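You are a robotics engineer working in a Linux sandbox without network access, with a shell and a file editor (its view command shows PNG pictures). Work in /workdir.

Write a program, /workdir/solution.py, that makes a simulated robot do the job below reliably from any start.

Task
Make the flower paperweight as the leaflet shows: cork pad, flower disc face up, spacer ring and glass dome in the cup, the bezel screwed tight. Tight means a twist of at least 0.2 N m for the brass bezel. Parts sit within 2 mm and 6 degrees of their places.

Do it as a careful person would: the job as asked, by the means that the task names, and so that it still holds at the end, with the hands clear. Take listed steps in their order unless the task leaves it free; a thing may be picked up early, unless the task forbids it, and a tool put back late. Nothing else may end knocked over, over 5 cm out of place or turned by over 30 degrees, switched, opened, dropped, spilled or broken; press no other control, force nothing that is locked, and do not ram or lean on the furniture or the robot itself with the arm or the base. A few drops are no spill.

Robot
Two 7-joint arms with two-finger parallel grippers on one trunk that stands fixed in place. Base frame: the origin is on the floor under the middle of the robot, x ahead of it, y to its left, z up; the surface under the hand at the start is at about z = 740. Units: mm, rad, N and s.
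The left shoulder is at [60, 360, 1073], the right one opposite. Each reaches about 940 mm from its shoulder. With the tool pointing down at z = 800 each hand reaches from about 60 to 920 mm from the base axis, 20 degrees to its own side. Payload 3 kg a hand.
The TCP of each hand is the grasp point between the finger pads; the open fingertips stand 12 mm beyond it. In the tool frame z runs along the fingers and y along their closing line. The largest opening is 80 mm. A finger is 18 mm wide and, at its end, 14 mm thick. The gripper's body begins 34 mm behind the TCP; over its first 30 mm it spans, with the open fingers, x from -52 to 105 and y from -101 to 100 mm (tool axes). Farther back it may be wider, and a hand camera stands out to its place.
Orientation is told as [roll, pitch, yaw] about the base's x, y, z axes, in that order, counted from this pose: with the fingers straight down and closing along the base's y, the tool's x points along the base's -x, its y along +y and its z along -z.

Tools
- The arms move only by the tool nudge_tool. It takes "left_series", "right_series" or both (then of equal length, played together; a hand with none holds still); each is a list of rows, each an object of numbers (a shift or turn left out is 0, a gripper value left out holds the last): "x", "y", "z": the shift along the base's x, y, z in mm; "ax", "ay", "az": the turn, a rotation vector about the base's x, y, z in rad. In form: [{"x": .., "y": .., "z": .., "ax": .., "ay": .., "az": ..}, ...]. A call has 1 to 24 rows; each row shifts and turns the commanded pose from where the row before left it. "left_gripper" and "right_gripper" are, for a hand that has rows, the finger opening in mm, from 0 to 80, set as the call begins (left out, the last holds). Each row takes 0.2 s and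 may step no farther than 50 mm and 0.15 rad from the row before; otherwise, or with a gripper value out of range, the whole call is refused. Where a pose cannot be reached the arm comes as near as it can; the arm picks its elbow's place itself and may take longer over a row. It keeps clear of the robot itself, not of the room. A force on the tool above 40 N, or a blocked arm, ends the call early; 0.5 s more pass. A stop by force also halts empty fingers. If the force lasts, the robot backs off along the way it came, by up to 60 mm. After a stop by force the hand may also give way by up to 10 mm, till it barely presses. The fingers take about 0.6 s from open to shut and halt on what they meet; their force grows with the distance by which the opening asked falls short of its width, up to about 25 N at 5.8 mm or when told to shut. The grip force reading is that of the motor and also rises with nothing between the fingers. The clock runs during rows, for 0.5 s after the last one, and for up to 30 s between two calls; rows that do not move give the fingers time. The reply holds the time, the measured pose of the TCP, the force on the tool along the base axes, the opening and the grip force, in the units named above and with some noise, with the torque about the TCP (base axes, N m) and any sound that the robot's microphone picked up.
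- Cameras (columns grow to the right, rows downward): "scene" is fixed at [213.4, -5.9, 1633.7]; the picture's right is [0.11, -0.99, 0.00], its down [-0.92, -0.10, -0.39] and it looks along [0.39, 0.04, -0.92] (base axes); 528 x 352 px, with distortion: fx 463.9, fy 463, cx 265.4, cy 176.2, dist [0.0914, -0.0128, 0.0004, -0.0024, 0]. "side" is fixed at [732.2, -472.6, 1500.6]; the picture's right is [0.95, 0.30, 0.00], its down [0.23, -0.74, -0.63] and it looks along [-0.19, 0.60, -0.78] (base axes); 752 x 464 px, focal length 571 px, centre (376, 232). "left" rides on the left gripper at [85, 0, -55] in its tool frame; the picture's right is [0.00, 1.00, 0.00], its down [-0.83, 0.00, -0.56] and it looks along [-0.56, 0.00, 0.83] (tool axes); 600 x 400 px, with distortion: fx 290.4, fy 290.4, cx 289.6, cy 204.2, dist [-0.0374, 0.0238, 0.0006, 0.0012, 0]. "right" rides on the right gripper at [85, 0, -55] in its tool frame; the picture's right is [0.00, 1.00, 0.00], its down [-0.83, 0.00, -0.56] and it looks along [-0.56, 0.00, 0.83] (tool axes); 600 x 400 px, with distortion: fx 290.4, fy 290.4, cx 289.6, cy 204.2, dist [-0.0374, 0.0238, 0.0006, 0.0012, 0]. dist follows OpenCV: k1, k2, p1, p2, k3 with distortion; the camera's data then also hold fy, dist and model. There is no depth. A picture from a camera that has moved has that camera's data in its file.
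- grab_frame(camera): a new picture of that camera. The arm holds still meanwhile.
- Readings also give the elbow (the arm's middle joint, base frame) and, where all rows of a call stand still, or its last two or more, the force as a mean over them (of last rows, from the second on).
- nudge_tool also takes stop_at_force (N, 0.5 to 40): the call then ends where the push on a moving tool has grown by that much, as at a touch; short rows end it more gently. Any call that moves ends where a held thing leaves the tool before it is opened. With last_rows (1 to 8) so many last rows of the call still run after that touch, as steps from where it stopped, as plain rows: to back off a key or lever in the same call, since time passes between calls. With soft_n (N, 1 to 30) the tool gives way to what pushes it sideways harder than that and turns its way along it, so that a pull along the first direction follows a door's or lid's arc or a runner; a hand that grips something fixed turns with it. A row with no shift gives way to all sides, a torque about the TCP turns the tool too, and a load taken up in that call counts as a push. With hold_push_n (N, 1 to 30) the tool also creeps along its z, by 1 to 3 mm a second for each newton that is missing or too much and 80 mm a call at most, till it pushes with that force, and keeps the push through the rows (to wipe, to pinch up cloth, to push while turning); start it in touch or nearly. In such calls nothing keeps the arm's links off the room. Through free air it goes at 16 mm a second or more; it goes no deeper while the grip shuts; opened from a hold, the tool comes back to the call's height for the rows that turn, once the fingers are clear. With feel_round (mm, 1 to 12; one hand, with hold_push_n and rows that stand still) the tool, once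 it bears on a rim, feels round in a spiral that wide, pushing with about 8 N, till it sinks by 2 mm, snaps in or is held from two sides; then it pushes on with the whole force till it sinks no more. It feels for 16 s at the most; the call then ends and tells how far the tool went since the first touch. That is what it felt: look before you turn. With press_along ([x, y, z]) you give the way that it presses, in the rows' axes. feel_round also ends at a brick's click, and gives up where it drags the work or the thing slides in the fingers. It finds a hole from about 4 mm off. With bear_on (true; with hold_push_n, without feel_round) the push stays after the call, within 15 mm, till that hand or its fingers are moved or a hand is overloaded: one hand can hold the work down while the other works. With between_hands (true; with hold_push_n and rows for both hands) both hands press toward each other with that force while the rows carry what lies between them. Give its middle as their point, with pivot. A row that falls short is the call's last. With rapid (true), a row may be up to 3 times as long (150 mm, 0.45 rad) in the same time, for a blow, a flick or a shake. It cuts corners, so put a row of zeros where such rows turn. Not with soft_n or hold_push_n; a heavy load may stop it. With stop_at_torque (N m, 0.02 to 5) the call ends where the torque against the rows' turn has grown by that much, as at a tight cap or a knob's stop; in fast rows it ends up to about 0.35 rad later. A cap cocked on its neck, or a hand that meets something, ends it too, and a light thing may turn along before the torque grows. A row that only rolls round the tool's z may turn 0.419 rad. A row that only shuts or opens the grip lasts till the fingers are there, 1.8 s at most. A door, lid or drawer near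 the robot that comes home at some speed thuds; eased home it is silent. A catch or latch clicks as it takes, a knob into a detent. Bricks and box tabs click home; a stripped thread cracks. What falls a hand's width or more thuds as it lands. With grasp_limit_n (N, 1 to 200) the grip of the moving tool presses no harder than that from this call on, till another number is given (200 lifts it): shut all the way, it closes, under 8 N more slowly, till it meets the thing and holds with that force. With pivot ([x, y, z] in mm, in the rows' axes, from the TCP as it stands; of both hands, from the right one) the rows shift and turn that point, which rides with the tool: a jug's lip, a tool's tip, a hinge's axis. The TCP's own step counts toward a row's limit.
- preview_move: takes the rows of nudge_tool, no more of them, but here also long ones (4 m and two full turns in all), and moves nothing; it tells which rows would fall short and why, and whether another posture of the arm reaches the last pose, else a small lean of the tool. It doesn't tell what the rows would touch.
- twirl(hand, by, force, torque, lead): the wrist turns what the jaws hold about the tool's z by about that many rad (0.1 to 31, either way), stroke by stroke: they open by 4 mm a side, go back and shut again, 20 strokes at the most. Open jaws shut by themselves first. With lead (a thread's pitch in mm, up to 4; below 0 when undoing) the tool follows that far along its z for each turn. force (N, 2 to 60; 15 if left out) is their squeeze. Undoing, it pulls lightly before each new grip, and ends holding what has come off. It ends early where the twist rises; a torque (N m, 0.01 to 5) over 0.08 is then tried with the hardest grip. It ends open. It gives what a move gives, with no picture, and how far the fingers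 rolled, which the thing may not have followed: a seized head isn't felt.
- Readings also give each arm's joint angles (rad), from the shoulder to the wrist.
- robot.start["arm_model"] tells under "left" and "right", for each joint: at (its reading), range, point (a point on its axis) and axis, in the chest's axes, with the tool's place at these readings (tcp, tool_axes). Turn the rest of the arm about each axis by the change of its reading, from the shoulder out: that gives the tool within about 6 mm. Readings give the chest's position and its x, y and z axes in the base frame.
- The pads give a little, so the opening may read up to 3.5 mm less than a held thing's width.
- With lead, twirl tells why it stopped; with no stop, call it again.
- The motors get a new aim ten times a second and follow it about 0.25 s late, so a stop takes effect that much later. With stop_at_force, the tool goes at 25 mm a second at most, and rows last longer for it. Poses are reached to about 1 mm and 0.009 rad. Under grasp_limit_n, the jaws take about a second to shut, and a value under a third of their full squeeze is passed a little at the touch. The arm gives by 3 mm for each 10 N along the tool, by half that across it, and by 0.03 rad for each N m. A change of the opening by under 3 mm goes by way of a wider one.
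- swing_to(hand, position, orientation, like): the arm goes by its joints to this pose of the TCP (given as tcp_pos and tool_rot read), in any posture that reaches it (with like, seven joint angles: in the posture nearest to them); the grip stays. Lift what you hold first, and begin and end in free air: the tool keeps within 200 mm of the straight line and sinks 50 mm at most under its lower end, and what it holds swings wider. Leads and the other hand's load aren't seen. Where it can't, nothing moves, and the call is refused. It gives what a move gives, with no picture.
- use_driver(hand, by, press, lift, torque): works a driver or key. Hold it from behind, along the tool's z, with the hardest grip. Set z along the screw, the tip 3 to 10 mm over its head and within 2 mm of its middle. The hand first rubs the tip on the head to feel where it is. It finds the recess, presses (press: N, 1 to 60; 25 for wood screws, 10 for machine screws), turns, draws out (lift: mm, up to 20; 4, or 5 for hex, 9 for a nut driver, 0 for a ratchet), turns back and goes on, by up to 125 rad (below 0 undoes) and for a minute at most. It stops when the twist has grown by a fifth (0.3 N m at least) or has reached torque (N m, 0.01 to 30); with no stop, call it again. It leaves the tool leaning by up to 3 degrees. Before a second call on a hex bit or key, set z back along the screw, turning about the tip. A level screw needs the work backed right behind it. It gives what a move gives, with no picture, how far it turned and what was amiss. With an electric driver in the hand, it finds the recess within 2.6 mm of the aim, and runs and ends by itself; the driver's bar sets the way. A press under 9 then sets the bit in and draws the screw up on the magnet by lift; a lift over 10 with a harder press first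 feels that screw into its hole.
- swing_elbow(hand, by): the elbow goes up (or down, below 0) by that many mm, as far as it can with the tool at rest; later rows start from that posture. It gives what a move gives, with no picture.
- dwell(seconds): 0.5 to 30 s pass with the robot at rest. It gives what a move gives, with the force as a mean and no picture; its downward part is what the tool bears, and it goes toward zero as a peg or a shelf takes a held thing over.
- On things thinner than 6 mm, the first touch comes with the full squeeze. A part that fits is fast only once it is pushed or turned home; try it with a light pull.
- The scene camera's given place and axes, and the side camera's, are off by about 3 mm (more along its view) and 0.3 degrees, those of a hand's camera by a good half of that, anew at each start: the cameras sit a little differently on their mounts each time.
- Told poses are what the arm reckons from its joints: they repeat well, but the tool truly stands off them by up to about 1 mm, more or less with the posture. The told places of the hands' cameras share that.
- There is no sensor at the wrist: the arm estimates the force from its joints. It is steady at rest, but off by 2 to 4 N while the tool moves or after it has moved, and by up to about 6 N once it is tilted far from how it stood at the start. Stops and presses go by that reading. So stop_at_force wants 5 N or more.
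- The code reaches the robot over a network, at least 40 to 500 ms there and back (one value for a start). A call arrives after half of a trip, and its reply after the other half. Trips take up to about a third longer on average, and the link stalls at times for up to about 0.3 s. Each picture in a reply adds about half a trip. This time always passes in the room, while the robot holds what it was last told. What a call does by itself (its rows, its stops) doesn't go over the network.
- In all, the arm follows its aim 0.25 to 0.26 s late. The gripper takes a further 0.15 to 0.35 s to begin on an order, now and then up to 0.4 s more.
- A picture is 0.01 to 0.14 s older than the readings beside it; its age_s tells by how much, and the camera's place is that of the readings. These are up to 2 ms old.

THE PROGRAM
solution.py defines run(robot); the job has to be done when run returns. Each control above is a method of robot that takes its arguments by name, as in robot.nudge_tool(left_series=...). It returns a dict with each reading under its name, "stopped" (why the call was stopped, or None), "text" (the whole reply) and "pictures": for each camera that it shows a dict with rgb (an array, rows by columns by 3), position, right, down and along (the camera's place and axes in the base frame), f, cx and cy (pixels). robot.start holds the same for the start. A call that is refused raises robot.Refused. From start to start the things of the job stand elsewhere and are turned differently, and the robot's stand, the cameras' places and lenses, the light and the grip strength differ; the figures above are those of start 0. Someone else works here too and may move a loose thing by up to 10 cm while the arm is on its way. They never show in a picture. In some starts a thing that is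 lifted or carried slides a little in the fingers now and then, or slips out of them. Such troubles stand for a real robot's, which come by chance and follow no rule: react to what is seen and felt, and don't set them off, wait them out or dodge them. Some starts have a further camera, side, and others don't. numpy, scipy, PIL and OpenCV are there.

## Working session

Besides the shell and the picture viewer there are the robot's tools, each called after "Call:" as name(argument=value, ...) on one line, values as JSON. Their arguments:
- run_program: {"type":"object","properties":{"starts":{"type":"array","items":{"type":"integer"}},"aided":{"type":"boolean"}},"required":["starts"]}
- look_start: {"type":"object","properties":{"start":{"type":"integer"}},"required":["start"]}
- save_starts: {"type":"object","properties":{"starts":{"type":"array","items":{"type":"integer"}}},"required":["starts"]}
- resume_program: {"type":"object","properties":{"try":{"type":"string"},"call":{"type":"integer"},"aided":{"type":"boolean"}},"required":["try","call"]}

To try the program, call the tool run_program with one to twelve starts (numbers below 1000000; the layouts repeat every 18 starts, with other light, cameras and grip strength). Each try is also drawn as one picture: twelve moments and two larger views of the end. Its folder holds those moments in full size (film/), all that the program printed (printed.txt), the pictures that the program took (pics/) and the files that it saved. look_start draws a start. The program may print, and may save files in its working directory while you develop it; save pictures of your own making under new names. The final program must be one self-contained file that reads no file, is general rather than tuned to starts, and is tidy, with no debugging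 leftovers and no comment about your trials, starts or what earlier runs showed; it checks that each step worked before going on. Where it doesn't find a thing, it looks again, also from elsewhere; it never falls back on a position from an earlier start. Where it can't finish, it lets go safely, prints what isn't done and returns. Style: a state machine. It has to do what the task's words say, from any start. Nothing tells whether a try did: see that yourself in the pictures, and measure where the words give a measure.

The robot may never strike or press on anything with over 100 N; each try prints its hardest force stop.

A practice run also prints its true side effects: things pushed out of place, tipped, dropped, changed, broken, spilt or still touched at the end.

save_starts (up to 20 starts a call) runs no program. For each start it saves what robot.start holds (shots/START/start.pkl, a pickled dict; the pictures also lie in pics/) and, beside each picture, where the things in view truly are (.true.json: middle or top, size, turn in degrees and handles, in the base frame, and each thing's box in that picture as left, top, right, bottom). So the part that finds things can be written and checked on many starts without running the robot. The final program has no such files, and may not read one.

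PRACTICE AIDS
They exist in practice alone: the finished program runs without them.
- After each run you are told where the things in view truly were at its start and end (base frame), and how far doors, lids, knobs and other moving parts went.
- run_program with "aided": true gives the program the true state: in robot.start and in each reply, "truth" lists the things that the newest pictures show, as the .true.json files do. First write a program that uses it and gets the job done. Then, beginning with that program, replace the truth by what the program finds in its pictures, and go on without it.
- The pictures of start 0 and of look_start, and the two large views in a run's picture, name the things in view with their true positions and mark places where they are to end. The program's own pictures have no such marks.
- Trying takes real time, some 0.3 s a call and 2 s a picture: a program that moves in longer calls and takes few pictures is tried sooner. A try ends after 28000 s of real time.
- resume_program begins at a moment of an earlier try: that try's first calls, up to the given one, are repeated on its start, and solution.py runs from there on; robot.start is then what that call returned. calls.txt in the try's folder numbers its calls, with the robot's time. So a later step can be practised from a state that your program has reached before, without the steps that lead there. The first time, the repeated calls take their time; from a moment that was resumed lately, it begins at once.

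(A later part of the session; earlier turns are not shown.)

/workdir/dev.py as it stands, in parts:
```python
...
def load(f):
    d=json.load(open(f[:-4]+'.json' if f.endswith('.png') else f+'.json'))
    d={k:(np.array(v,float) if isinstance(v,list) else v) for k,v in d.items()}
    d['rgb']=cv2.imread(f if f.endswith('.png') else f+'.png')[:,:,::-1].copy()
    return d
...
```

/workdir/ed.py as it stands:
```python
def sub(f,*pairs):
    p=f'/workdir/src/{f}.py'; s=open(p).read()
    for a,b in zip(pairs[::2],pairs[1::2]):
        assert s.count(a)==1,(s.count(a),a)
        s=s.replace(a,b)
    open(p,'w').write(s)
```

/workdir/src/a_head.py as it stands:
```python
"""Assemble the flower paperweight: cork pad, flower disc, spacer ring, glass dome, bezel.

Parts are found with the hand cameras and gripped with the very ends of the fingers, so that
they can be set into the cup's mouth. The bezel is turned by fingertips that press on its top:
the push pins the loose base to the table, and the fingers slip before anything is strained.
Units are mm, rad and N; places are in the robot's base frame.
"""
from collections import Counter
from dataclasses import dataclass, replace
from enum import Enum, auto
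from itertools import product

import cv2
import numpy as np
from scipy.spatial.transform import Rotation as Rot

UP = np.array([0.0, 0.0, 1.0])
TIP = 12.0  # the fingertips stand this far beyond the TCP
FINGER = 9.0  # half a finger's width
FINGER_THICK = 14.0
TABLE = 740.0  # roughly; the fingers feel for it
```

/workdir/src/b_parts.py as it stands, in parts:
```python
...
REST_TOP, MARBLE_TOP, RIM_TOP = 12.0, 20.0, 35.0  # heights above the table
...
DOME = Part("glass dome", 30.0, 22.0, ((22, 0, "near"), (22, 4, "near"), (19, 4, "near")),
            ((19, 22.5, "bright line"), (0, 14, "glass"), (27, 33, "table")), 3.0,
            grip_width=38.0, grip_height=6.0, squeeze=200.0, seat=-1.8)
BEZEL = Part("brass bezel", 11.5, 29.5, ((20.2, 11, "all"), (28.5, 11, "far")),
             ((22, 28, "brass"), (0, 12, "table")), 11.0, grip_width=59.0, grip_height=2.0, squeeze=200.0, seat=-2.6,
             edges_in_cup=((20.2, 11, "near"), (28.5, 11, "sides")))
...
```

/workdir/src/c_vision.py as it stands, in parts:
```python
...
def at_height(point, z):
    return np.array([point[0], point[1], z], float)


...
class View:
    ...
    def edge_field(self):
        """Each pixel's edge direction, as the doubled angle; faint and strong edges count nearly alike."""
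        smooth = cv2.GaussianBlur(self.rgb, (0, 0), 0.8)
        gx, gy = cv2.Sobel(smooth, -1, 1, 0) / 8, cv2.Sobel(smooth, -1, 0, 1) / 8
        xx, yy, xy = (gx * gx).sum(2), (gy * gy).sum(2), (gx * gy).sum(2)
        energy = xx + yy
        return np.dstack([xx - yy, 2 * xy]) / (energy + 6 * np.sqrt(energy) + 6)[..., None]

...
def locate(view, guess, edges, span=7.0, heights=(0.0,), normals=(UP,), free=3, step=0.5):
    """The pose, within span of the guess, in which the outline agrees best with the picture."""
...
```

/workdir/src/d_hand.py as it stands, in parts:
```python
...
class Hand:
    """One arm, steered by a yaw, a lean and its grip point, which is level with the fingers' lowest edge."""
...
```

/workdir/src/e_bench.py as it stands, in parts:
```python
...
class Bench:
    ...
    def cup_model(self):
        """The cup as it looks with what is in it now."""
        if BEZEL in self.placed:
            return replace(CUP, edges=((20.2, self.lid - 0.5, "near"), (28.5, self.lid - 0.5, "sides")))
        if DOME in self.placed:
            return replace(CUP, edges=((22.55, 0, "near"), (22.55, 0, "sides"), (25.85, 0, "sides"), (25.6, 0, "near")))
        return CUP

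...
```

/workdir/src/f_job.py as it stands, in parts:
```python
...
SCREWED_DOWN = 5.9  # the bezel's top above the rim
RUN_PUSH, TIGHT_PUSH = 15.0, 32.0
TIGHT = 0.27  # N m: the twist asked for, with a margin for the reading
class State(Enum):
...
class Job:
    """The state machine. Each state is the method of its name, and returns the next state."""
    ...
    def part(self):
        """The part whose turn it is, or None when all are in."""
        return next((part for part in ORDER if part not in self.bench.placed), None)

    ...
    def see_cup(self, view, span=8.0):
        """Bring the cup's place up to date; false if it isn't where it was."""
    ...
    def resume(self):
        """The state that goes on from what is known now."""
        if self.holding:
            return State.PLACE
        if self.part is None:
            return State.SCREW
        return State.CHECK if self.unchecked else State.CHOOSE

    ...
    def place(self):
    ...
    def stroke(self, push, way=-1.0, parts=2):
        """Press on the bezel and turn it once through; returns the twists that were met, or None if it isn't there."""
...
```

View /tmp/a.png

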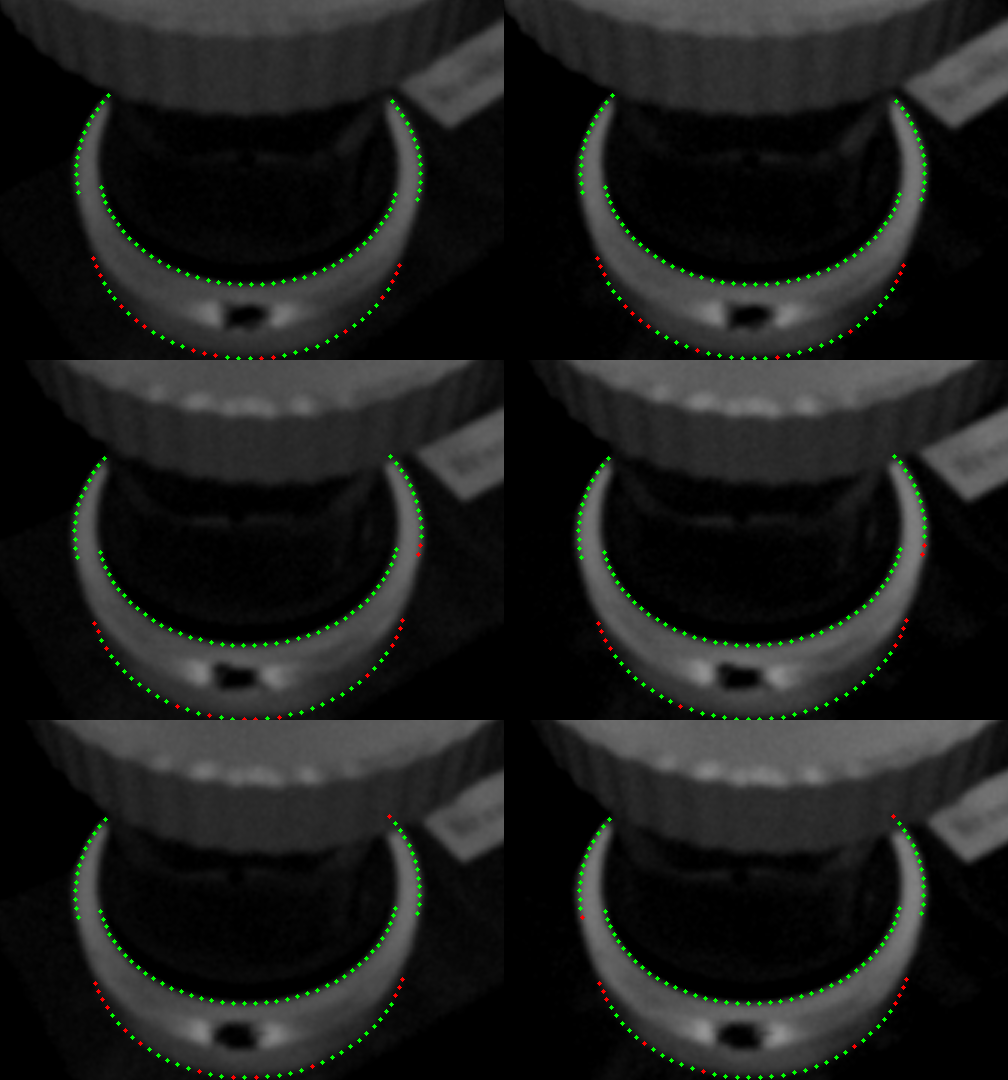

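```bash
cd /workdir && cp -r src src_018 && cat > src/z_debug.py <<'E'


import builtins, pickle  #DBG
LOOKS = []  #DBG
def print(*a):  #DBG
    s = " ".join(map(str, a))  #DBG
    open("log.txt", "a").write(s + "\n")  #DBG
    if s.startswith(("Stopped", "Not ", "The ", "!")): builtins.print(s[:170])  #DBG
_look = Hand.look  #DBG
def _logged(self):  #DBG
    v = _look(self); j = JOB[0]; b = j.bench  #DBG
    LOOKS.append(dict(side=self.side, pos=v.pos, rot=self.rot.as_matrix(), tips=self.tips, point=self.point, width=self.width, yaw=self.yaw, lean=self.lean, cal=self.calibrated,  #DBG
        cup=None if b.cup is None else b.cup.copy(), turn=b.turn, lid=b.lid, placed=len(b.placed), holding=j.holding, state=getattr(j, "state", None), poses={p.name: q.place.copy() for p, q in b.poses.items()}))  #DBG
    pickle.dump(LOOKS, open("looks.pkl", "wb")); print("   look", len(LOOKS) - 1, self.side)  #DBG
    return v  #DBG
Hand.look = _logged  #DBG
JOB = []  #DBG
def run(robot):  #DBG
    JOB.append(Job(robot)); JOB[0].run()  #DBG
    print("! time", robot.dwell(seconds=0.5)["t"])  #DBG
E
cat > build.sh <<'E'
#!/bin/sh
cd /workdir
P="src/a_head.py src/b_parts.py src/c_vision.py src/d_hand.py src/e_bench.py src/f_job.py"
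if [ "$1" = final ]; then cat $P | grep -v '#DBG' > solution.py
else cat $P src/z_debug.py $1 > solution.py; fi
python -c "import solution"
E
python - <<'E'
from ed import sub
sub('a_head','from collections import Counter\n','from collections import Counter\nfrom copy import copy\n')
sub('b_parts',
'''    edges_in_cup: tuple = ()  # the circles that still show there
''','''    edges_in_cup: tuple = ()  # the circles that still show there
    by_brass: bool = False  # the edges are those of the brass alone
''',
'''edges_in_cup=((22, 3, "far"), (18.9, 3, "near"), (18.9, 0, "far")))''','''edges_in_cup=((18.9, 3, "near"), (18.9, 0, "far")))''')
sub('c_vision',
'''    def project(self, points):''','''    def brass(self):
        """The same view with only the brass left in it, rid of all that shows in the glass."""
        view = copy(self)
        view.rgb = np.dstack([np.maximum(self.rgb[..., 0] - self.rgb[..., 2], 0)] * 3)
        view.field = view.edge_field() * self.open[..., None]
        return view

    def project(self, points):''',
'''def recognise(view, part, guess, span, depth):
    """The part's pose close by the guess, or None. A disc may lie aslant."""
    pose = locate(view, guess, part.edges, span, np.arange(-depth, depth + 0.1, 1.5))
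    if part.disc:''','''def recognise(view, part, guess, span, depth):
    """The part's pose close by the guess, or None. With no depth it lies level at the guess's height."""
    view = view.brass() if part.by_brass else view
    pose = locate(view, guess, part.edges, span, np.arange(-depth, depth + 0.1, 1.5), free=3 if depth else 2)
    if part.disc and depth:''',
'''    best = (None, 0.0)
    for foot in feet:
        for place''','''    best, edge_views = (None, 0.0), [view.brass() if part.by_brass else view for view in views]
    for foot in feet:
        for place''',
'''free=2) for view in views if''','''free=2) for view in edge_views if''')
sub('d_hand',
'''        self.calibrated = False
''','''        self.rim = TABLE + RIM_TOP  # the cup's height as this arm reckons it
        self.calibrated = False
''',
'''np.clip(0.33 * (load[2] - push), -5, 5)]''','''np.clip(0.3 * (load[2] - min(push, MOST_PUSH - rest[2])), -5, 5)]''',
'''    STILL = {"x": 0.0}
''','''    STILL = {"x": 0.0}
''',
'''class Stopped(Exception):''','''MOST_PUSH = 35.0  # the arm stops itself at 40 N


class Stopped(Exception):''')
sub('e_bench',
'''(28.5, self.lid - 0.5, "sides")))''','''(28.5, self.lid - 0.5, "sides")), by_brass=True)''',
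'''edges=((22.55, 0, "near"), (22.55, 0, "sides"), (25.85, 0, "sides"), (25.6, 0, "near")))''','''edges=((22.55, 0, "near"), (25.85, 0, "sides")), by_brass=True)''')
sub('f_job',
'''TIGHT = 0.27  # N m: the twist asked for, with a margin for the reading''','''TIGHT = 0.25  # N m: the twist asked for, with a margin for the reading''',
'''        self.lids = []  # the bezel's height before each stroke
''','''        self.strokes = []  # the bezel's height before each light stroke, and the twist read in it
''',
'''            print(state.name, self.part and self.part.name, self.hand.side)  #DBG
''','''            print(state.name, self.part and self.part.name, self.hand.side); self.state = state.name  #DBG
''',
'''        bench = self.bench
        depth = 1.5 if self.hand.calibrated else 6.0
        pose = recognise(view, bench.cup_model(), bench.cup, span, 0.0 if DOME in bench.placed and self.hand.calibrated else depth)
        if pose is None or abs(pose.place[2] - TABLE - RIM_TOP) > depth + 3:
            return False
        bench.cup = at_height(pose.place, bench.cup[2]) if BEZEL in bench.placed else pose.place
''','''        bench, hand = self.bench, self.hand
        depth = 6.0 if not hand.calibrated else 0.0 if DOME in bench.placed else 1.5
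        pose = recognise(view, bench.cup_model(), at_height(bench.cup, hand.rim), span, depth)
        if pose is None or abs(pose.place[2] - hand.rim) > depth + 3:
            return False
        bench.cup = pose.place
        if hand.calibrated:
            hand.rim += 0.3 * (pose.place[2] - hand.rim)
''',
'''                    self.unchecked = True
                return self.resume()''','''                    self.unchecked = True
                    del self.bench.poses[self.part]
                return self.resume()''',
'''            place[2] = felt - bench.lid
''','''            place[2] = hand.rim = felt - bench.lid
''',
'''        if not self.see_cup(view):
            return State.SURVEY
        if held is None or held.tilt > 0.12:
            return State.SET_ASIDE
''','''        if held is None or held.tilt > 0.12:
            return State.SET_ASIDE
        if not self.see_cup(view):
            return State.SURVEY
''',
'''            pose = recognise(view, replace(part, edges=part.edges_in_cup), seat, 3.0, 1.5)
            above = -np.inf if pose is None else pose.place[2] - seat[2] + part.radius * pose.tilt
            if pose is not None and np.linalg.norm((pose.place - seat)[:2]) > 1.6:
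                above = np.inf
        print("   above seat", round(above, 2))  #DBG
        if abs(above) < (2.5 if part is BEZEL else 1.2):
''','''            pose = recognise(view, replace(part, edges=part.edges_in_cup, by_brass=part is BEZEL), seat, 4.0, 0.0)
            above = -np.inf if pose is None else np.linalg.norm(pose.place - seat)
        print("   above seat", round(above, 2))  #DBG
        if abs(above) < (2.5 if part is BEZEL else 1.5):
''',
'''        if self.stroke(RUN_PUSH) is None:
            return State.SURVEY
        self.lids.append(self.bench.lid)
        stalled = len(self.lids) > 4 and self.lids[-5] - self.lids[-1] < 0.5
''','''        twists = self.stroke(RUN_PUSH)
        if twists is None:
            return State.SURVEY
        self.strokes.append((self.bench.lid, np.mean(twists)))
        stalled = len(self.strokes) > 4 and self.strokes[-5][0] - self.bench.lid < 0.5
''',
'''        self.lids.clear()
''','''        self.strokes.clear()
''',
'''        if np.mean(twists) < TIGHT:
            return State.TIGHTEN
        if self.bench.lid > SCREWED_DOWN + 1.2:
            return State.UNDO
        print(f"The bezel is down on its seat and withstands a twist of {np.mean(twists):.2f} N m.")
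''','''        lid = self.bench.lid
        running_free = [twist for height, twist in self.strokes if height > lid + 0.9]
        twist = np.mean(twists) - (np.mean(running_free) if running_free else 0.0)
        print("   twist", round(twist, 3), "free", np.round(running_free, 2))  #DBG
        if twist < TIGHT:
            return State.TIGHTEN
        if lid > SCREWED_DOWN + 1.5:
            return State.UNDO
        print(f"The bezel is down on its seat and withstands a twist of {twist:.2f} N m.")
''',
'''self.resume() if self.holding or self.unchecked else State.SURVEY''','''self.resume() if self.holding or self.unchecked or self.part is None else State.SURVEY''')
E
tail -c 200 src/f_job.py; ./build.sh
```

```text
hand.grip(opening_for(self.part))
        hand.rise(HOVER)
        return self.resume() if self.holding or self.unchecked or self.part is None else State.SURVEY


def run(robot):
    Job(robot).run()
```

Call:
run_program(starts=[20,21,22,23,25,26,27,30,31,33,34,35])

```text
start 20: the program ran to its end; ended at 485 s after 274 calls; force stops 1, the hardest at 40 N; side effects: none; picture: runs/019_start20/film.png
truly, at the start (base frame, mm): marble base middle [592.0, 38.0, 757.0], turned 11.0 degrees; cork pad middle [600.0, 159.0, 754.0], turned -85.0 degrees; flower disc middle [525.0, 152.0, 753.0], turned -85.0 degrees; spacer ring middle [675.0, 166.0, 753.0], turned -85.0 degrees; glass dome middle [684.0, -122.0, 755.0], turned -74.0 degrees; brass bezel middle [582.0, -97.0, 746.0], turned 55.0 degrees; letter t block middle [630.0, -370.0, 752.0], turned -93.0 degrees; letter n block middle [560.0, -435.0, 752.0], turned -92.0 degrees; letter h block middle [635.0, -435.0, 752.0], turned -86.0 degrees; fern block middle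 [706.0, -405.0, 752.0], turned -88.0 degrees; disc rest middle [600.0, 159.0, 746.0], turned -85.0 degrees; leaflet middle [844.0, -40.0, 873.0], turned -90.0 degrees; type chase middle [650.0, -580.0, 747.0], turned -90.0 degrees; leaflet middle [847.0, -580.0, 873.0], turned -90.0 degrees
truly, at the end (base frame, mm): marble base middle [593.0, 37.0, 757.0], turned 10.0 degrees; cork pad middle [569.0, 32.0, 765.0], turned -86.0 degrees; flower disc middle [569.0, 31.0, 769.0], turned 11.0 degrees; spacer ring middle [570.0, 32.0, 772.0], turned -87.0 degrees; glass dome middle [569.0, 33.0, 788.0], turned -74.0 degrees; brass bezel middle [569.0, 32.0, 775.0], turned 55.0 degrees; letter n block middle [560.0, -435.0, 752.0], turned -92.0 degrees; letter h block middle [635.0, -435.0, 752.0], turned -86.0 degrees; letter t block middle [630.0, -370.0, 752.0], turned -93.0 degrees; type chase middle [650.0, -580.0, 747.0], turned -90.0 degrees; fern block middle [706.0, -405.0, 752.0], turned -88.0 degrees; disc rest middle [600.0, 159.0, 746.0], turned -85.0 degrees; leaflet middle [847.0, -580.0, 873.0], turned -90.0 degrees
Stopped in TIGHTEN: stopped in row 3 (left hand): the force on the tool passed its limit at 40 N (the readings are from after the stop); the commanded pose is now the mea
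The bezel is down on its seat and withstands a twist of 0.48 N m.
The paperweight is assembled and its bezel is tight.
! time 485.0

start 21: the program ran to its end; ended at 474 s after 278 calls; force stops 0; side effects: none; picture: runs/019_start21/film.png
truly, at the start (base frame, mm): marble base middle [673.0, 39.0, 757.0], turned -141.0 degrees; cork pad middle [710.0, 194.0, 754.0], turned -92.0 degrees; flower disc middle [635.0, 197.0, 753.0], turned -92.0 degrees; spacer ring middle [785.0, 192.0, 753.0], turned -92.0 degrees; glass dome middle [665.0, -194.0, 755.0], turned -140.0 degrees; brass bezel middle [643.0, -101.0, 746.0], turned 55.0 degrees; disc rest middle [710.0, 194.0, 746.0], turned -92.0 degrees; letter n block middle [660.0, -335.0, 752.0], turned -92.0 degrees; letter t block middle [730.0, -270.0, 752.0], turned -93.0 degrees; letter h block middle [735.0, -335.0, 752.0], turned -86.0 degrees; fern block middle [806.0, -305.0, 752.0], turned -88.0 degrees
truly, at the end (base frame, mm): marble base middle [747.0, -15.0, 757.0], turned -140.0 degrees; cork pad middle [765.0, 0.0, 765.0], turned -111.0 degrees; flower disc middle [765.0, 1.0, 769.0], turned -139.0 degrees; spacer ring middle [764.0, 1.0, 772.0], turned -123.0 degrees; glass dome middle [766.0, 1.0, 788.0], turned -137.0 degrees; brass bezel middle [765.0, 0.0, 775.0], turned 54.0 degrees; letter n block middle [660.0, -335.0, 752.0], turned -92.0 degrees; type chase middle [750.0, -480.0, 747.0], turned -90.0 degrees; letter h block middle [735.0, -335.0, 752.0], turned -86.0 degrees; letter t block middle [730.0, -270.0, 752.0], turned -93.0 degrees; disc rest middle [710.0, 194.0, 746.0], turned -92.0 degrees
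The bezel is down on its seat and withstands a twist of 0.40 N m.
The paperweight is assembled and its bezel is tight.
! time 473.6

start 22: the program ran to its end; ended at 507 s after 278 calls; force stops 0; side effects: none; picture: runs/019_start22/film.png
truly, at the start (base frame, mm): marble base middle [788.0, -12.0, 757.0], turned -33.0 degrees; cork pad middle [757.0, 136.0, 754.0], turned -89.0 degrees; flower disc middle [682.0, 134.0, 753.0], turned -89.0 degrees; spacer ring middle [832.0, 137.0, 753.0], turned -89.0 degrees; glass dome middle [801.0, -251.0, 755.0], turned 62.0 degrees; brass bezel middle [687.0, -216.0, 746.0], turned 35.0 degrees; letter n block middle [710.0, -385.0, 752.0], turned -92.0 degrees; letter t block middle [780.0, -320.0, 752.0], turned -93.0 degrees; letter h block middle [785.0, -385.0, 752.0], turned -86.0 degrees; disc rest middle [757.0, 136.0, 746.0], turned -89.0 degrees; fern block middle [856.0, -355.0, 752.0], turned -88.0 degrees; type chase middle [800.0, -530.0, 747.0], turned -90.0 degrees
truly, at the end (base frame, mm): marble base middle [789.0, -11.0, 757.0], turned -35.0 degrees; cork pad middle [770.0, 3.0, 765.0], turned -111.0 degrees; flower disc middle [770.0, 2.0, 769.0], turned -32.0 degrees; spacer ring middle [771.0, 3.0, 772.0], turned -114.0 degrees; glass dome middle [771.0, 3.0, 788.0], turned 70.0 degrees; brass bezel middle [770.0, 3.0, 775.0], turned 40.0 degrees; letter n block middle [710.0, -385.0, 752.0], turned -92.0 degrees; letter h block middle [785.0, -385.0, 752.0], turned -86.0 degrees; letter t block middle [780.0, -320.0, 752.0], turned -93.0 degrees; type chase middle [800.0, -530.0, 747.0], turned -90.0 degrees
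The bezel is down on its seat and withstands a twist of 0.26 N m.
The paperweight is assembled and its bezel is tight.
! time 506.6

start 23: the program ran to its end; ended at 637 s after 314 calls; force stops 0; side effects: none; picture: runs/019_start23/film.png
truly, at the start (base frame, mm): marble base middle [602.0, 0.0, 757.0], turned 174.0 degrees; cork pad middle [624.0, 156.0, 754.0], turned -120.0 degrees; flower disc middle [559.0, 193.0, 753.0], turned -120.0 degrees; spacer ring middle [690.0, 118.0, 753.0], turned -120.0 degrees; glass dome middle [699.0, -99.0, 755.0], turned 175.0 degrees; brass bezel middle [599.0, -238.0, 746.0], turned 139.0 degrees; disc rest middle [624.0, 156.0, 746.0], turned -120.0 degrees; letter t block middle [630.0, -320.0, 752.0], turned -93.0 degrees; letter n block middle [560.0, -385.0, 752.0], turned -92.0 degrees; letter h block middle [635.0, -385.0, 752.0], turned -86.0 degrees; fern block middle [706.0, -355.0, 752.0], turned -88.0 degrees; leaflet middle [844.0, 10.0, 873.0], turned -90.0 degrees
truly, at the end (base frame, mm): marble base middle [604.0, 0.0, 757.0], turned 173.0 degrees; cork pad middle [628.0, -4.0, 765.0], turned -121.0 degrees; flower disc middle [628.0, -4.0, 769.0], turned 173.0 degrees; spacer ring middle [629.0, -3.0, 772.0], turned -121.0 degrees; glass dome middle [629.0, -3.0, 788.0], turned 174.0 degrees; brass bezel middle [628.0, -3.0, 775.0], turned 137.0 degrees; letter n block middle [560.0, -385.0, 752.0], turned -92.0 degrees; letter h block middle [635.0, -385.0, 752.0], turned -86.0 degrees; type chase middle [650.0, -530.0, 747.0], turned -90.0 degrees; letter t block middle [630.0, -320.0, 752.0], turned -93.0 degrees; fern block middle [706.0, -355.0, 752.0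], turned -88.0 degrees; disc rest middle [624.0, 156.0, 746.0], turned -120.0 degrees; daisy block middle [706.0, -695.0, 752.0], turned -88.0 degrees; leaflet middle [847.0, -530.0, 873.0], turned -90.0 degrees
Stopped in PLACE: stopped in row 8 (left hand): the held thing left the tool; the commanded pose is now the measured one
Stopped in PICK: the flower disc is not in the fingers
The bezel is down on its seat and withstands a twist of 0.34 N m.
The paperweight is assembled and its bezel is tight.
! time 637.2

start 25: the program ran to its end; ended at 499 s after 287 calls; force stops 0; side effects: none; picture: runs/019_start25/film.png
truly, at the start (base frame, mm): marble base middle [607.0, 10.0, 757.0], turned 32.0 degrees; cork pad middle [642.0, 161.0, 754.0], turned -89.0 degrees; flower disc middle [567.0, 160.0, 753.0], turned -89.0 degrees; spacer ring middle [717.0, 162.0, 753.0], turned -89.0 degrees; glass dome middle [723.0, -98.0, 755.0], turned 12.0 degrees; brass bezel middle [694.0, -225.0, 746.0], turned 153.0 degrees; disc rest middle [642.0, 161.0, 746.0], turned -89.0 degrees; letter t block middle [680.0, -320.0, 752.0], turned -93.0 degrees; letter n block middle [610.0, -385.0, 752.0], turned -92.0 degrees; letter h block middle [685.0, -385.0, 752.0], turned -86.0 degrees; fern block middle [756.0, -355.0, 752.0], turned -88.0 degrees; leaflet middle [894.0, 10.0, 873.0], turned -90.0 degrees
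truly, at the end (base frame, mm): marble base middle [586.0, -40.0, 757.0], turned 34.0 degrees; cork pad middle [567.0, -53.0, 765.0], turned -90.0 degrees; flower disc middle [566.0, -53.0, 769.0], turned 32.0 degrees; spacer ring middle [567.0, -53.0, 772.0], turned -86.0 degrees; glass dome middle [567.0, -53.0, 788.0], turned 11.0 degrees; brass bezel middle [566.0, -53.0, 775.0], turned 153.0 degrees; letter n block middle [610.0, -385.0, 752.0], turned -92.0 degrees; letter h block middle [685.0, -385.0, 752.0], turned -86.0 degrees; letter t block middle [680.0, -320.0, 752.0], turned -93.0 degrees; type chase middle [700.0, -530.0, 747.0], turned -90.0 degrees; fern block middle [756.0, -355.0, 752.0], turned -88.0 degrees; disc rest middle [642.0, 161.0, 746.0], turned -89.0 degrees
Stopped in PLACE: stopped in row 10 (left hand): the held thing left the tool; the commanded pose is now the measured one
The bezel is down on its seat and withstands a twist of 0.39 N m.
The paperweight is assembled and its bezel is tight.
! time 499.1

start 26: the program ran to its end; ended at 460 s after 274 calls; force stops 0; side effects: none; picture: runs/019_start26/film.png
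truly, at the start (base frame, mm): marble base middle [696.0, 112.0, 757.0], turned -129.0 degrees; cork pad middle [716.0, 252.0, 754.0], turned -76.0 degrees; flower disc middle [643.0, 234.0, 753.0], turned -76.0 degrees; spacer ring middle [788.0, 271.0, 753.0], turned -76.0 degrees; glass dome middle [763.0, -44.0, 755.0], turned 77.0 degrees; brass bezel middle [642.0, -18.0, 746.0], turned -141.0 degrees; letter n block middle [660.0, -285.0, 752.0], turned -92.0 degrees; letter t block middle [730.0, -220.0, 752.0], turned -93.0 degrees; letter h block middle [735.0, -285.0, 752.0], turned -86.0 degrees; disc rest middle [716.0, 252.0, 746.0], turned -76.0 degrees; fern block middle [806.0, -255.0, 752.0], turned -88.0 degrees
truly, at the end (base frame, mm): marble base middle [733.0, 69.0, 757.0], turned -128.0 degrees; cork pad middle [748.0, 88.0, 765.0], turned -77.0 degrees; flower disc middle [748.0, 87.0, 769.0], turned -127.0 degrees; spacer ring middle [747.0, 87.0, 772.0], turned -89.0 degrees; glass dome middle [748.0, 88.0, 788.0], turned 76.0 degrees; brass bezel middle [748.0, 88.0, 775.0], turned -141.0 degrees; letter n block middle [660.0, -285.0, 752.0], turned -92.0 degrees; type chase middle [750.0, -430.0, 747.0], turned -90.0 degrees; letter h block middle [735.0, -285.0, 752.0], turned -86.0 degrees; disc rest middle [716.0, 252.0, 746.0], turned -76.0 degrees; letter t block middle [730.0, -220.0, 752.0], turned -93.0 degrees
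The bezel is down on its seat and withstands a twist of 0.39 N m.
The paperweight is assembled and its bezel is tight.
! time 459.8

start 27: the program ran to its end; ended at 493 s after 282 calls; force stops 1, the hardest at 41 N; side effects: none; picture: runs/019_start27/film.png
truly, at the start (base frame, mm): marble base middle [633.0, 8.0, 757.0], turned -133.0 degrees; cork pad middle [647.0, 174.0, 754.0], turned -88.0 degrees; flower disc middle [572.0, 171.0, 753.0], turned -88.0 degrees; spacer ring middle [722.0, 176.0, 753.0], turned -88.0 degrees; glass dome middle [748.0, -139.0, 755.0], turned -77.0 degrees; brass bezel middle [579.0, -184.0, 746.0], turned -72.0 degrees; disc rest middle [647.0, 174.0, 746.0], turned -88.0 degrees; letter t block middle [680.0, -320.0, 752.0], turned -93.0 degrees; letter n block middle [610.0, -385.0, 752.0], turned -92.0 degrees; letter h block middle [685.0, -385.0, 752.0], turned -86.0 degrees; leaflet middle [894.0, 10.0, 873.0], turned -90.0 degrees; fern block middle [756.0, -355.0, 752.0], turned -88.0 degrees
truly, at the end (base frame, mm): marble base middle [636.0, 8.0, 757.0], turned -135.0 degrees; cork pad middle [653.0, 25.0, 765.0], turned -90.0 degrees; flower disc middle [654.0, 26.0, 769.0], turned -136.0 degrees; spacer ring middle [653.0, 25.0, 772.0], turned -91.0 degrees; glass dome middle [653.0, 24.0, 788.0], turned -81.0 degrees; brass bezel middle [653.0, 25.0, 775.0], turned -73.0 degrees; letter n block middle [610.0, -385.0, 752.0], turned -92.0 degrees; letter h block middle [685.0, -385.0, 752.0], turned -86.0 degrees; letter t block middle [680.0, -320.0, 752.0], turned -93.0 degrees; type chase middle [700.0, -530.0, 747.0], turned -90.0 degrees; fern block middle [756.0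, -355.0, 752.0], turned -88.0 degrees; disc rest middle [647.0, 174.0, 746.0], turned -88.0 degrees
Stopped in TIGHTEN: stopped in row 3 (left hand): the force on the tool passed its limit at 41 N (the readings are from after the stop); the commanded pose is now the mea
The bezel is down on its seat and withstands a twist of 0.33 N m.
The paperweight is assembled and its bezel is tight.
! time 493.0

start 30: the program ran to its end; ended at 485 s after 279 calls; force stops 1, the hardest at 40 N; side effects: none; picture: runs/019_start30/film.png
truly, at the start (base frame, mm): marble base middle [579.0, -271.0, 757.0], turned -7.0 degrees; cork pad middle [621.0, 63.0, 754.0], turned -69.0 degrees; flower disc middle [550.0, 37.0, 753.0], turned -69.0 degrees; spacer ring middle [691.0, 89.0, 753.0], turned -69.0 degrees; glass dome middle [607.0, -68.0, 755.0], turned 48.0 degrees; brass bezel middle [513.0, -143.0, 746.0], turned -126.0 degrees; letter t block middle [630.0, -370.0, 752.0], turned -93.0 degrees; letter n block middle [560.0, -435.0, 752.0], turned -92.0 degrees; letter h block middle [635.0, -435.0, 752.0], turned -86.0 degrees; disc rest middle [621.0, 63.0, 746.0], turned -69.0 degrees; fern block middle [706.0, -405.0, 752.0], turned -88.0 degrees; leaflet middle [844.0, -40.0, 873.0], turned -90.0 degrees; type chase middle [650.0, -580.0, 747.0], turned -90.0 degrees; leaflet middle [847.0, -580.0, 873.0], turned -90.0 degrees
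truly, at the end (base frame, mm): marble base middle [580.0, -270.0, 757.0], turned -9.0 degrees; cork pad middle [556.0, -266.0, 765.0], turned -72.0 degrees; flower disc middle [557.0, -266.0, 769.0], turned -8.0 degrees; spacer ring middle [557.0, -266.0, 772.0], turned -59.0 degrees; glass dome middle [557.0, -266.0, 788.0], turned 46.0 degrees; brass bezel middle [556.0, -266.0, 775.0], turned -128.0 degrees; letter n block middle [560.0, -435.0, 752.0], turned -92.0 degrees; letter h block middle [635.0, -435.0, 752.0], turned -86.0 degrees; letter t block middle [630.0, -370.0, 752.0], turned -93.0 degrees; type chase middle [650.0, -580.0, 747.0], turned -90.0 degrees; fern block middle [706.0, -405.0, 752.0], turned -88.0 degrees; leaflet middle [847.0, -580.0, 873.0], turned -90.0 degrees
Stopped in TIGHTEN: stopped in row 3 (right hand): the force on the tool passed its limit at 40 N (the readings are from after the stop); the commanded pose is now the me
The bezel is down on its seat and withstands a twist of 0.35 N m.
The paperweight is assembled and its bezel is tight.
! time 484.9

start 31: the program ran to its end; ended at 821 s after 435 calls; force stops 1, the hardest at 40 N; side effects: none; picture: runs/019_start31/film.png
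truly, at the start (base frame, mm): marble base middle [573.0, -43.0, 757.0], turned 143.0 degrees; cork pad middle [596.0, 140.0, 754.0], turned -62.0 degrees; flower disc middle [530.0, 104.0, 753.0], turned -62.0 degrees; spacer ring middle [662.0, 176.0, 753.0], turned -62.0 degrees; glass dome middle [503.0, -194.0, 755.0], turned -147.0 degrees; brass bezel middle [699.0, -215.0, 746.0], turned -96.0 degrees; disc rest middle [596.0, 140.0, 746.0], turned -62.0 degrees; letter n block middle [560.0, -385.0, 752.0], turned -92.0 degrees; leaflet middle [844.0, 10.0, 873.0], turned -90.0 degrees; letter t block middle [630.0, -320.0, 752.0], turned -93.0 degrees; letter h block middle [635.0, -385.0, 752.0], turned -86.0 degrees; fern block middle [706.0, -355.0, 752.0], turned -88.0 degrees
truly, at the end (base frame, mm): marble base middle [577.0, -29.0, 757.0], turned 137.0 degrees; cork pad middle [596.0, -46.0, 765.0], turned -67.0 degrees; flower disc middle [596.0, -46.0, 769.0], turned 138.0 degrees; spacer ring middle [595.0, -46.0, 772.0], turned -54.0 degrees; glass dome middle [595.0, -46.0, 788.0], turned -153.0 degrees; brass bezel middle [595.0, -46.0, 775.0], turned -102.0 degrees; letter n block middle [560.0, -385.0, 752.0], turned -92.0 degrees; letter h block middle [635.0, -385.0, 752.0], turned -86.0 degrees; type chase middle [650.0, -530.0, 747.0], turned -90.0 degrees; letter t block middle [630.0, -320.0, 752.0], turned -93.0 degrees; fern block middle [706.0, -355.0, 752.0], turned -88.0 degrees; disc rest middle [597.0, 140.0, 746.0], turned -61.0 degrees; daisy block middle [706.0, -695.0, 752.0], turned -88.0 degrees; leaflet middle [847.0, -530.0, 873.0], turned -90.0 degrees
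Stopped in TIGHTEN: stopped in row 3 (right hand): the force on the tool passed its limit at 40 N (the readings are from after the stop); the commanded pose is now the me
Not finished, as the step TIGHTEN keeps failing: the bezel is not tight.
! time 821.1

start 33: the program ran to its end; ended at 543 s after 312 calls; force stops 1, the hardest at 40 N; side effects: none; picture: runs/019_start33/film.png
truly, at the start (base frame, mm): marble base middle [676.0, -198.0, 757.0], turned -67.0 degrees; cork pad middle [650.0, 190.0, 754.0], turned -98.0 degrees; flower disc middle [575.0, 200.0, 753.0], turned -98.0 degrees; spacer ring middle [724.0, 179.0, 753.0], turned -98.0 degrees; glass dome middle [691.0, -64.0, 755.0], turned -122.0 degrees; brass bezel middle [567.0, 80.0, 746.0], turned 137.0 degrees; letter t block middle [680.0, -320.0, 752.0], turned -93.0 degrees; letter n block middle [610.0, -385.0, 752.0], turned -92.0 degrees; letter h block middle [685.0, -385.0, 752.0], turned -86.0 degrees; disc rest middle [650.0, 190.0, 746.0], turned -98.0 degrees; fern block middle [756.0, -355.0, 752.0], turned -88.0 degrees; type chase middle [700.0, -530.0, 747.0], turned -90.0 degrees; leaflet middle [897.0, -530.0, 873.0], turned -90.0 degrees; leaflet middle [894.0, 10.0, 873.0], turned -90.0 degrees
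truly, at the end (base frame, mm): marble base middle [682.0, -197.0, 757.0], turned -67.0 degrees; cork pad middle [672.0, -175.0, 765.0], turned -129.0 degrees; flower disc middle [672.0, -175.0, 769.0], turned -68.0 degrees; spacer ring middle [672.0, -175.0, 772.0], turned -123.0 degrees; glass dome middle [673.0, -176.0, 788.0], turned -132.0 degrees; brass bezel middle [672.0, -175.0, 775.0], turned 138.0 degrees; letter n block middle [610.0, -385.0, 752.0], turned -92.0 degrees; letter h block middle [685.0, -385.0, 752.0], turned -86.0 degrees; letter t block middle [680.0, -320.0, 752.0], turned -93.0 degrees; type chase middle [700.0, -530.0, 747.0], turned -90.0 degrees; fern block middle [756.0, -355.0, 752.0], turned -88.0 degrees; disc rest middle [650.0, 190.0, 746.0], turned -98.0 degrees
Stopped in TIGHTEN: stopped in row 3 (right hand): the force on the tool passed its limit at 40 N (the readings are from after the stop); the commanded pose is now the me
The bezel is down on its seat and withstands a twist of 0.35 N m.
The paperweight is assembled and its bezel is tight.
! time 542.6

start 34: the program ran to its end; ended at 573 s after 282 calls; force stops 0; side effects: none; picture: runs/019_start34/film.png
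truly, at the start (base frame, mm): marble base middle [747.0, 90.0, 757.0], turned 101.0 degrees; cork pad middle [760.0, 229.0, 754.0], turned -96.0 degrees; flower disc middle [686.0, 236.0, 753.0], turned -96.0 degrees; spacer ring middle [835.0, 221.0, 753.0], turned -96.0 degrees; glass dome middle [840.0, -110.0, 755.0], turned 62.0 degrees; brass bezel middle [693.0, -32.0, 746.0], turned -140.0 degrees; letter n block middle [710.0, -285.0, 752.0], turned -92.0 degrees; disc rest middle [760.0, 229.0, 746.0], turned -96.0 degrees; letter t block middle [780.0, -220.0, 752.0], turned -93.0 degrees; letter h block middle [785.0, -285.0, 752.0], turned -86.0 degrees
truly, at the end (base frame, mm): marble base middle [748.0, 90.0, 757.0], turned 101.0 degrees; cork pad middle [753.0, 67.0, 765.0], turned -96.0 degrees; flower disc middle [753.0, 68.0, 769.0], turned 102.0 degrees; spacer ring middle [753.0, 68.0, 772.0], turned -96.0 degrees; glass dome middle [754.0, 67.0, 788.0], turned 72.0 degrees; brass bezel middle [753.0, 67.0, 775.0], turned -132.0 degrees; letter n block middle [710.0, -285.0, 752.0], turned -92.0 degrees; type chase middle [800.0, -430.0, 747.0], turned -90.0 degrees; letter h block middle [785.0, -285.0, 752.0], turned -86.0 degrees
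The bezel is down on its seat and withstands a twist of 0.28 N m.
The paperweight is assembled and its bezel is tight.
! time 572.6

start 35: the program ran to its end; ended at 435 s after 250 calls; force stops 0; side effects: none; picture: runs/019_start35/film.png
truly, at the start (base frame, mm): marble base middle [586.0, 67.0, 757.0], turned -106.0 degrees; cork pad middle [670.0, 218.0, 754.0], turned -72.0 degrees; flower disc middle [598.0, 195.0, 753.0], turned -72.0 degrees; spacer ring middle [741.0, 241.0, 753.0], turned -72.0 degrees; glass dome middle [663.0, -132.0, 755.0], turned -137.0 degrees; brass bezel middle [556.0, -122.0, 746.0], turned 170.0 degrees; disc rest middle [670.0, 218.0, 746.0], turned -72.0 degrees; letter t block middle [680.0, -270.0, 752.0], turned -93.0 degrees; letter n block middle [610.0, -335.0, 752.0], turned -92.0 degrees; letter h block middle [685.0, -335.0, 752.0], turned -86.0 degrees; fern block middle [756.0, -305.0, 752.0], turned -88.0 degrees; leaflet middle [894.0, 60.0, 873.0], turned -90.0 degrees; type chase middle [700.0, -480.0, 747.0], turned -90.0 degrees
truly, at the end (base frame, mm): marble base middle [586.0, 68.0, 757.0], turned -107.0 degrees; flower disc middle [594.0, 90.0, 769.0], turned -98.0 degrees; glass dome middle [594.0, 91.0, 788.0], turned -138.0 degrees; brass bezel middle [594.0, 91.0, 775.0], turned 169.0 degrees; letter n block middle [610.0, -335.0, 752.0], turned -92.0 degrees; type chase middle [700.0, -480.0, 747.0], turned -90.0 degrees; letter h block middle [685.0, -335.0, 752.0], turned -86.0 degrees; letter t block middle [680.0, -270.0, 752.0], turned -93.0 degrees; disc rest middle [670.0, 218.0, 746.0], turned -72.0 degrees; fern block middle [756.0, -305.0, 752.0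], turned -88.0 degrees; daisy block middle [756.0, -645.0, 752.0], turned -88.0 degrees
The bezel is down on its seat and withstands a twist of 0.42 N m.
The paperweight is assembled and its bezel is tight.
! time 434.8
```

```bash
cd /workdir && sed -n '/PICK flower/,/CHOOSE spacer/p' runs/019_start35/log.txt | cut -c1-150; grep -h "leaf off" runs/019_start*/log.txt | tr '\n' ' '; echo; grep -E "lid|twist|Stopped" runs/019_start31/log.txt | cut -c1-130
```

```text
PICK flower disc left
   look 11 left
   see flower disc 0.82 [596.1 195.8 751.1] 0.0
   stance 0.31 0.0 0.3 484
   felt [596.28 195.97 740.4 ] [ 0.2 -0.2 -0.8]
   settle 0 [0.32 0.49 0.  ] [-0.003  0.001  0.001]
   grip 42.8
PLACE flower disc left
   look 12 left
   see flower disc 0.96 [591.8  92.3 816.8] 0.0
   see cup 1.0 [591.4  90.7 775.5] 0.0
   offset [ 0.11 -0.52  0.01] base -106.7 leaf -105.7
   settle 3 [-0.04 -0.04 -0.05] [ 0.     0.    -0.003]
   felt [591.7  89.9 775.3] [ 1.   0.4 -0.4]
   above expected -0.24
CHECK flower disc left
   look 13 left
   see cup 1.0 [591.6  91.  775.6] 0.0
   felt [592.4  91.5 770.7] [-1.1  0.1  2. ]
   above seat -0.12
   leaf off -11.6
CHOOSE spacer ring left
   leaf off -0.6    leaf off -3.1    leaf off 11.1    leaf off 3.8    leaf off 1.9    leaf off 1.4    leaf off 2.2    leaf off -1.7    leaf off -1.1    leaf off -1.8    leaf off -2.4    leaf off -11.6 
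   lid 9.2 twists [ 0.14 -0.09] [-1.  -0.6 14.4] base 143.2
   lid 8.5 twists [0.03 0.06] [-4.2  0.7 12.6] base 142.2
   lid 8.3 twists [-0.01  0.12] [-2.6 -1.8 14.3] base 142.5
   lid 8.1 twists [ 0.11 -0.05] [-0.6 -0.8 13.1] base 142.2
   lid 7.5 twists [0.02 0.15] [-3.8  0.  13.6] base 142.2
   lid 7.4 twists [-0.14 -0.04] [-3.3 -4.6 14.2] base 143.0
   lid 7.0 twists [ 0.07 -0.01] [-2.9 -2.2 15.1] base 142.5
   lid 6.7 twists [0.   0.08] [-4.5 -1.3 13. ] base 142.5
   lid 6.2 twists [0.28 0.08] [ 3.4 -3.2 12.6] base 142.5
Stopped in TIGHTEN: stopped in row 3 (right hand): the force on the tool passed its limit at 40 N (the readings are from after the
   lid 6.37 twists [-0.03 -0.09] [ 0.7 -4.2 13.5] base 143.0
   lid 6.17 twists [ 0.23  0.15  0.43 -0.02  0.33  0.31  0.21  0.14] [ -0.5 -11.2  31.9] base 143.0
   twist 0.198 free [ 0.03  0.04  0.06  0.03  0.08 -0.09]
   lid 6.07 twists [0.25 0.16 0.31 0.02 0.33 0.27 0.25 0.26] [  0.6 -12.9  29.2] base 142.5
   twist 0.206 free [ 0.03  0.04  0.06  0.03  0.08 -0.09  0.03]
   lid 6.17 twists [0.02 0.15 0.26 0.21 0.38 0.36 0.27 0.33] [  0.8 -12.   28.7] base 142.2
   twist 0.222 free [ 0.03  0.04  0.06  0.03  0.08 -0.09]
   lid 6.17 twists [0.26 0.02 0.3  0.33 0.39 0.31 0.2  0.15] [  3.6 -11.3  30.2] base 141.8
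   twist 0.22 free [ 0.03  0.04  0.06  0.03  0.08 -0.09]
   lid 6.17 twists [0.03 0.3  0.13 0.25 0.41 0.21 0.18 0.19] [ -1.6 -10.8  32.2] base 141.5
   twist 0.188 free [ 0.03  0.04  0.06  0.03  0.08 -0.09]
   lid 6.07 twists [0.09 0.11 0.05 0.12 0.39 0.2  0.03 0.33] [-0.4 -9.9 32.4] base 139.5
   twist 0.139 free [ 0.03  0.04  0.06  0.03  0.08 -0.09  0.03]
   lid 6.17 twists [0.   0.02 0.06 0.22 0.37 0.36 0.33 0.33] [ 0.2 -9.7 29.9] base 139.2
   twist 0.186 free [ 0.03  0.04  0.06  0.03  0.08 -0.09]
   lid 6.27 twists [ 0.3   0.28  0.26  0.16  0.24 -0.1   0.25  0.53] [ 0.8 -9.6 32.5] base 138.5
   twist 0.215 free [ 0.03  0.04  0.06  0.03  0.08 -0.09]
   lid 6.27 twists [0.22 0.13 0.14 0.12 0.39 0.1  0.24 0.33] [-3.5 -8.6 29.7] base 138.5
   twist 0.184 free [ 0.03  0.04  0.06  0.03  0.08 -0.09]
   lid 6.27 twists [-0.02  0.32  0.13  0.16  0.34  0.38  0.45  0.2 ] [  0.4 -10.3  32.8] base 137.5
   twist 0.22 free [ 0.03  0.04  0.06  0.03  0.08 -0.09]
   lid 6.27 twists [0.3  0.23 0.26 0.14 0.27 0.32 0.35 0.16] [ 0.6 -6.4 32.3] base 137.2
   twist 0.229 free [ 0.03  0.04  0.06  0.03  0.08 -0.09]
```

```bash
cd /workdir && for s in 20 21 22 23 25 26 27 30 33 34 35; do echo == $s; grep -E "lid|twist|Stopped" runs/019_start$s/log.txt | cut -c1-110 | tail -6 | grep -v withst; done
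```

```text
== 20
   lid 6.31 twists [0.03 0.02] [-2.6 -4.2 12.5] base 11.8
Stopped in TIGHTEN: stopped in row 3 (left hand): the force on the tool passed its limit at 40 N (the readings
   lid 6.19 twists [0.11 0.1 ] [ 6.3 -3.  13.3] base 11.8
   lid 6.09 twists [0.38 0.38 0.47 0.43 0.48 0.3  0.51 0.5 ] [10.6 -1.6 30. ] base 12.0
   twist 0.478 free [-0.06 -0.05  0.   -0.08 -0.1   0.02 -0.06]
== 21
   lid 6.8 twists [0.08 0.12] [ 5.8  1.3 11.2] base -139.7
   lid 6.4 twists [0.28 0.17] [ 2.1 -4.6 14. ] base -140.0
   lid 6.2 twists [0.31 0.46] [-3.4  2.3 13.2] base -140.0
   lid 6.3 twists [0.56 0.71 0.38 0.61 0.41 0.49 0.61 0.52] [ 1.3 -9.5 31.8] base -140.2
   twist 0.396 free [0.2  0.12 0.06 0.16 0.03 0.16 0.25]
== 22
   lid 6.29 twists [-0.14 -0.34] [-4.8 -2.2 11.8] base -33.0
   lid 5.99 twists [-0.19 -0.05 -0.06  0.01  0.12  0.05  0.   -0.01] [ 2.7 -6.9 33. ] base -32.5
   twist 0.215 free [-0.24 -0.22 -0.26 -0.27 -0.16]
   lid 5.79 twists [ 0.06 -0.07  0.14  0.08  0.09 -0.03 -0.1   0.1 ] [ 2.8 -7.4 32. ] base -33.8
   twist 0.256 free [-0.24 -0.22 -0.26 -0.27 -0.16 -0.18]
== 23
   lid 6.64 twists [-0.1  -0.06] [ 0.4 -1.4 12.4] base 172.8
   lid 6.44 twists [ 0.02 -0.03] [-1.3 -3.2 13.2] base 172.8
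   lid 6.24 twists [ 0.11 -0.04] [-1.9 -0.3 11. ] base 173.2
   lid 6.04 twists [0.21 0.29 0.31 0.15 0.27 0.26 0.21 0.23] [-1.3 -6.7 30.4] base 172.5
   twist 0.338 free [-0.06 -0.06 -0.2  -0.06 -0.12 -0.04 -0.12]
== 25
   lid 7.03 twists [-0.1  -0.07] [ 1.9 -1.1 10.9] base 33.7
   lid 6.63 twists [-0.1   0.04] [ 2.2 -3.2 11.3] base 34.0
   lid 6.33 twists [0.08 0.03] [-0.3 -0.3 14. ] base 33.2
   lid 6.33 twists [0.29 0.36 0.37 0.36 0.21 0.32 0.28 0.21] [ 1.  -3.5 31.8] base 33.5
   twist 0.392 free [-0.07 -0.08 -0.06 -0.08 -0.16 -0.12]
== 26
   lid 6.84 twists [-0.05  0.15] [-1.2 -4.4 11.4] base -127.7
   lid 6.54 twists [0.05 0.24] [ 0.4 -5.5 11.6] base -127.7
   lid 6.24 twists [0.23 0.16] [ 1.2 -4.7 11.9] base -127.7
   lid 5.84 twists [0.4  0.26 0.46 0.42 0.39 0.42 0.58 0.5 ] [ 0.5 -6.5 31.8] base -128.0
   twist 0.389 free [-0.    0.06  0.04  0.04  0.08  0.    0.05]
== 27
   lid 6.05 twists [0.19 0.12] [-0.5 -1.  13.8] base -133.5
Stopped in TIGHTEN: stopped in row 3 (left hand): the force on the tool passed its limit at 41 N (the readings
   lid 6.05 twists [0.25 0.28] [-2.3  1.9 13.5] base -134.2
   lid 6.05 twists [0.35 0.39 0.52 0.36 0.39 0.44 0.22 0.6 ] [-9.4  7.3 32.6] base -134.5
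   twist 0.327 free [0.06 0.1  0.02 0.12 0.12]
== 30
   lid 5.92 twists [0.13 0.12] [ 1.  -1.8 14.5] base -6.7
Stopped in TIGHTEN: stopped in row 3 (right hand): the force on the tool passed its limit at 40 N (the reading
   lid 6.22 twists [0.03 0.21] [-1.2 -3.5 14.7] base -8.2
   lid 6.12 twists [0.32 0.38 0.47 0.4  0.41 0.2  0.37 0.22] [ 5.5 -2.8 31.1] base -8.0
   twist 0.353 free [-0.03 -0.02  0.02  0.02 -0.05  0.01]
== 33
   lid 5.97 twists [-0.06  0.1 ] [ 1.1 -3.3 12.1] base -66.8
Stopped in TIGHTEN: stopped in row 3 (right hand): the force on the tool passed its limit at 40 N (the reading
   lid 6.17 twists [0.32 0.2 ] [ 2.5 -2.5 14.2] base -67.0
   lid 5.97 twists [0.34 0.12 0.38 0.16 0.4  0.45 0.35 0.36] [-15.2   2.1  29.4] base -67.8
   twist 0.354 free [-0.01  0.04 -0.03 -0.13 -0.04 -0.05 -0.02]
== 34
   lid 6.8 twists [0.03 0.14] [-3.   0.8 11.7] base 101.5
   lid 6.5 twists [ 0.01 -0.01] [-5.3 -0.2 11.5] base 100.7
   lid 6.1 twists [0.02 0.14] [-1.9 -2.7 11.2] base 101.7
   lid 6.0 twists [0.36 0.26 0.33 0.3  0.28 0.22 0.3  0.26] [-1.7 -2.2 31.7] base 101.0
   twist 0.275 free [ 0.05 -0.03  0.06  0.03  0.01 -0.03]
== 35
   lid 6.8 twists [-0.03 -0.05] [ 1.1 -0.7 12.9] base -106.7
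   lid 6.7 twists [-0.05 -0.06] [ 2.1 -2.1 13.4] base -106.5
   lid 6.3 twists [0.13 0.05] [ 1.5 -1.2 13.5] base -106.2
   lid 5.9 twists [0.44 0.44 0.53 0.44 0.35 0.46 0.32 0.36] [ 3.7 -2.6 30.6] base -106.7
   twist 0.418 free [ 0.    0.08 -0.08  0.03 -0.02  0.02 -0.04]
```

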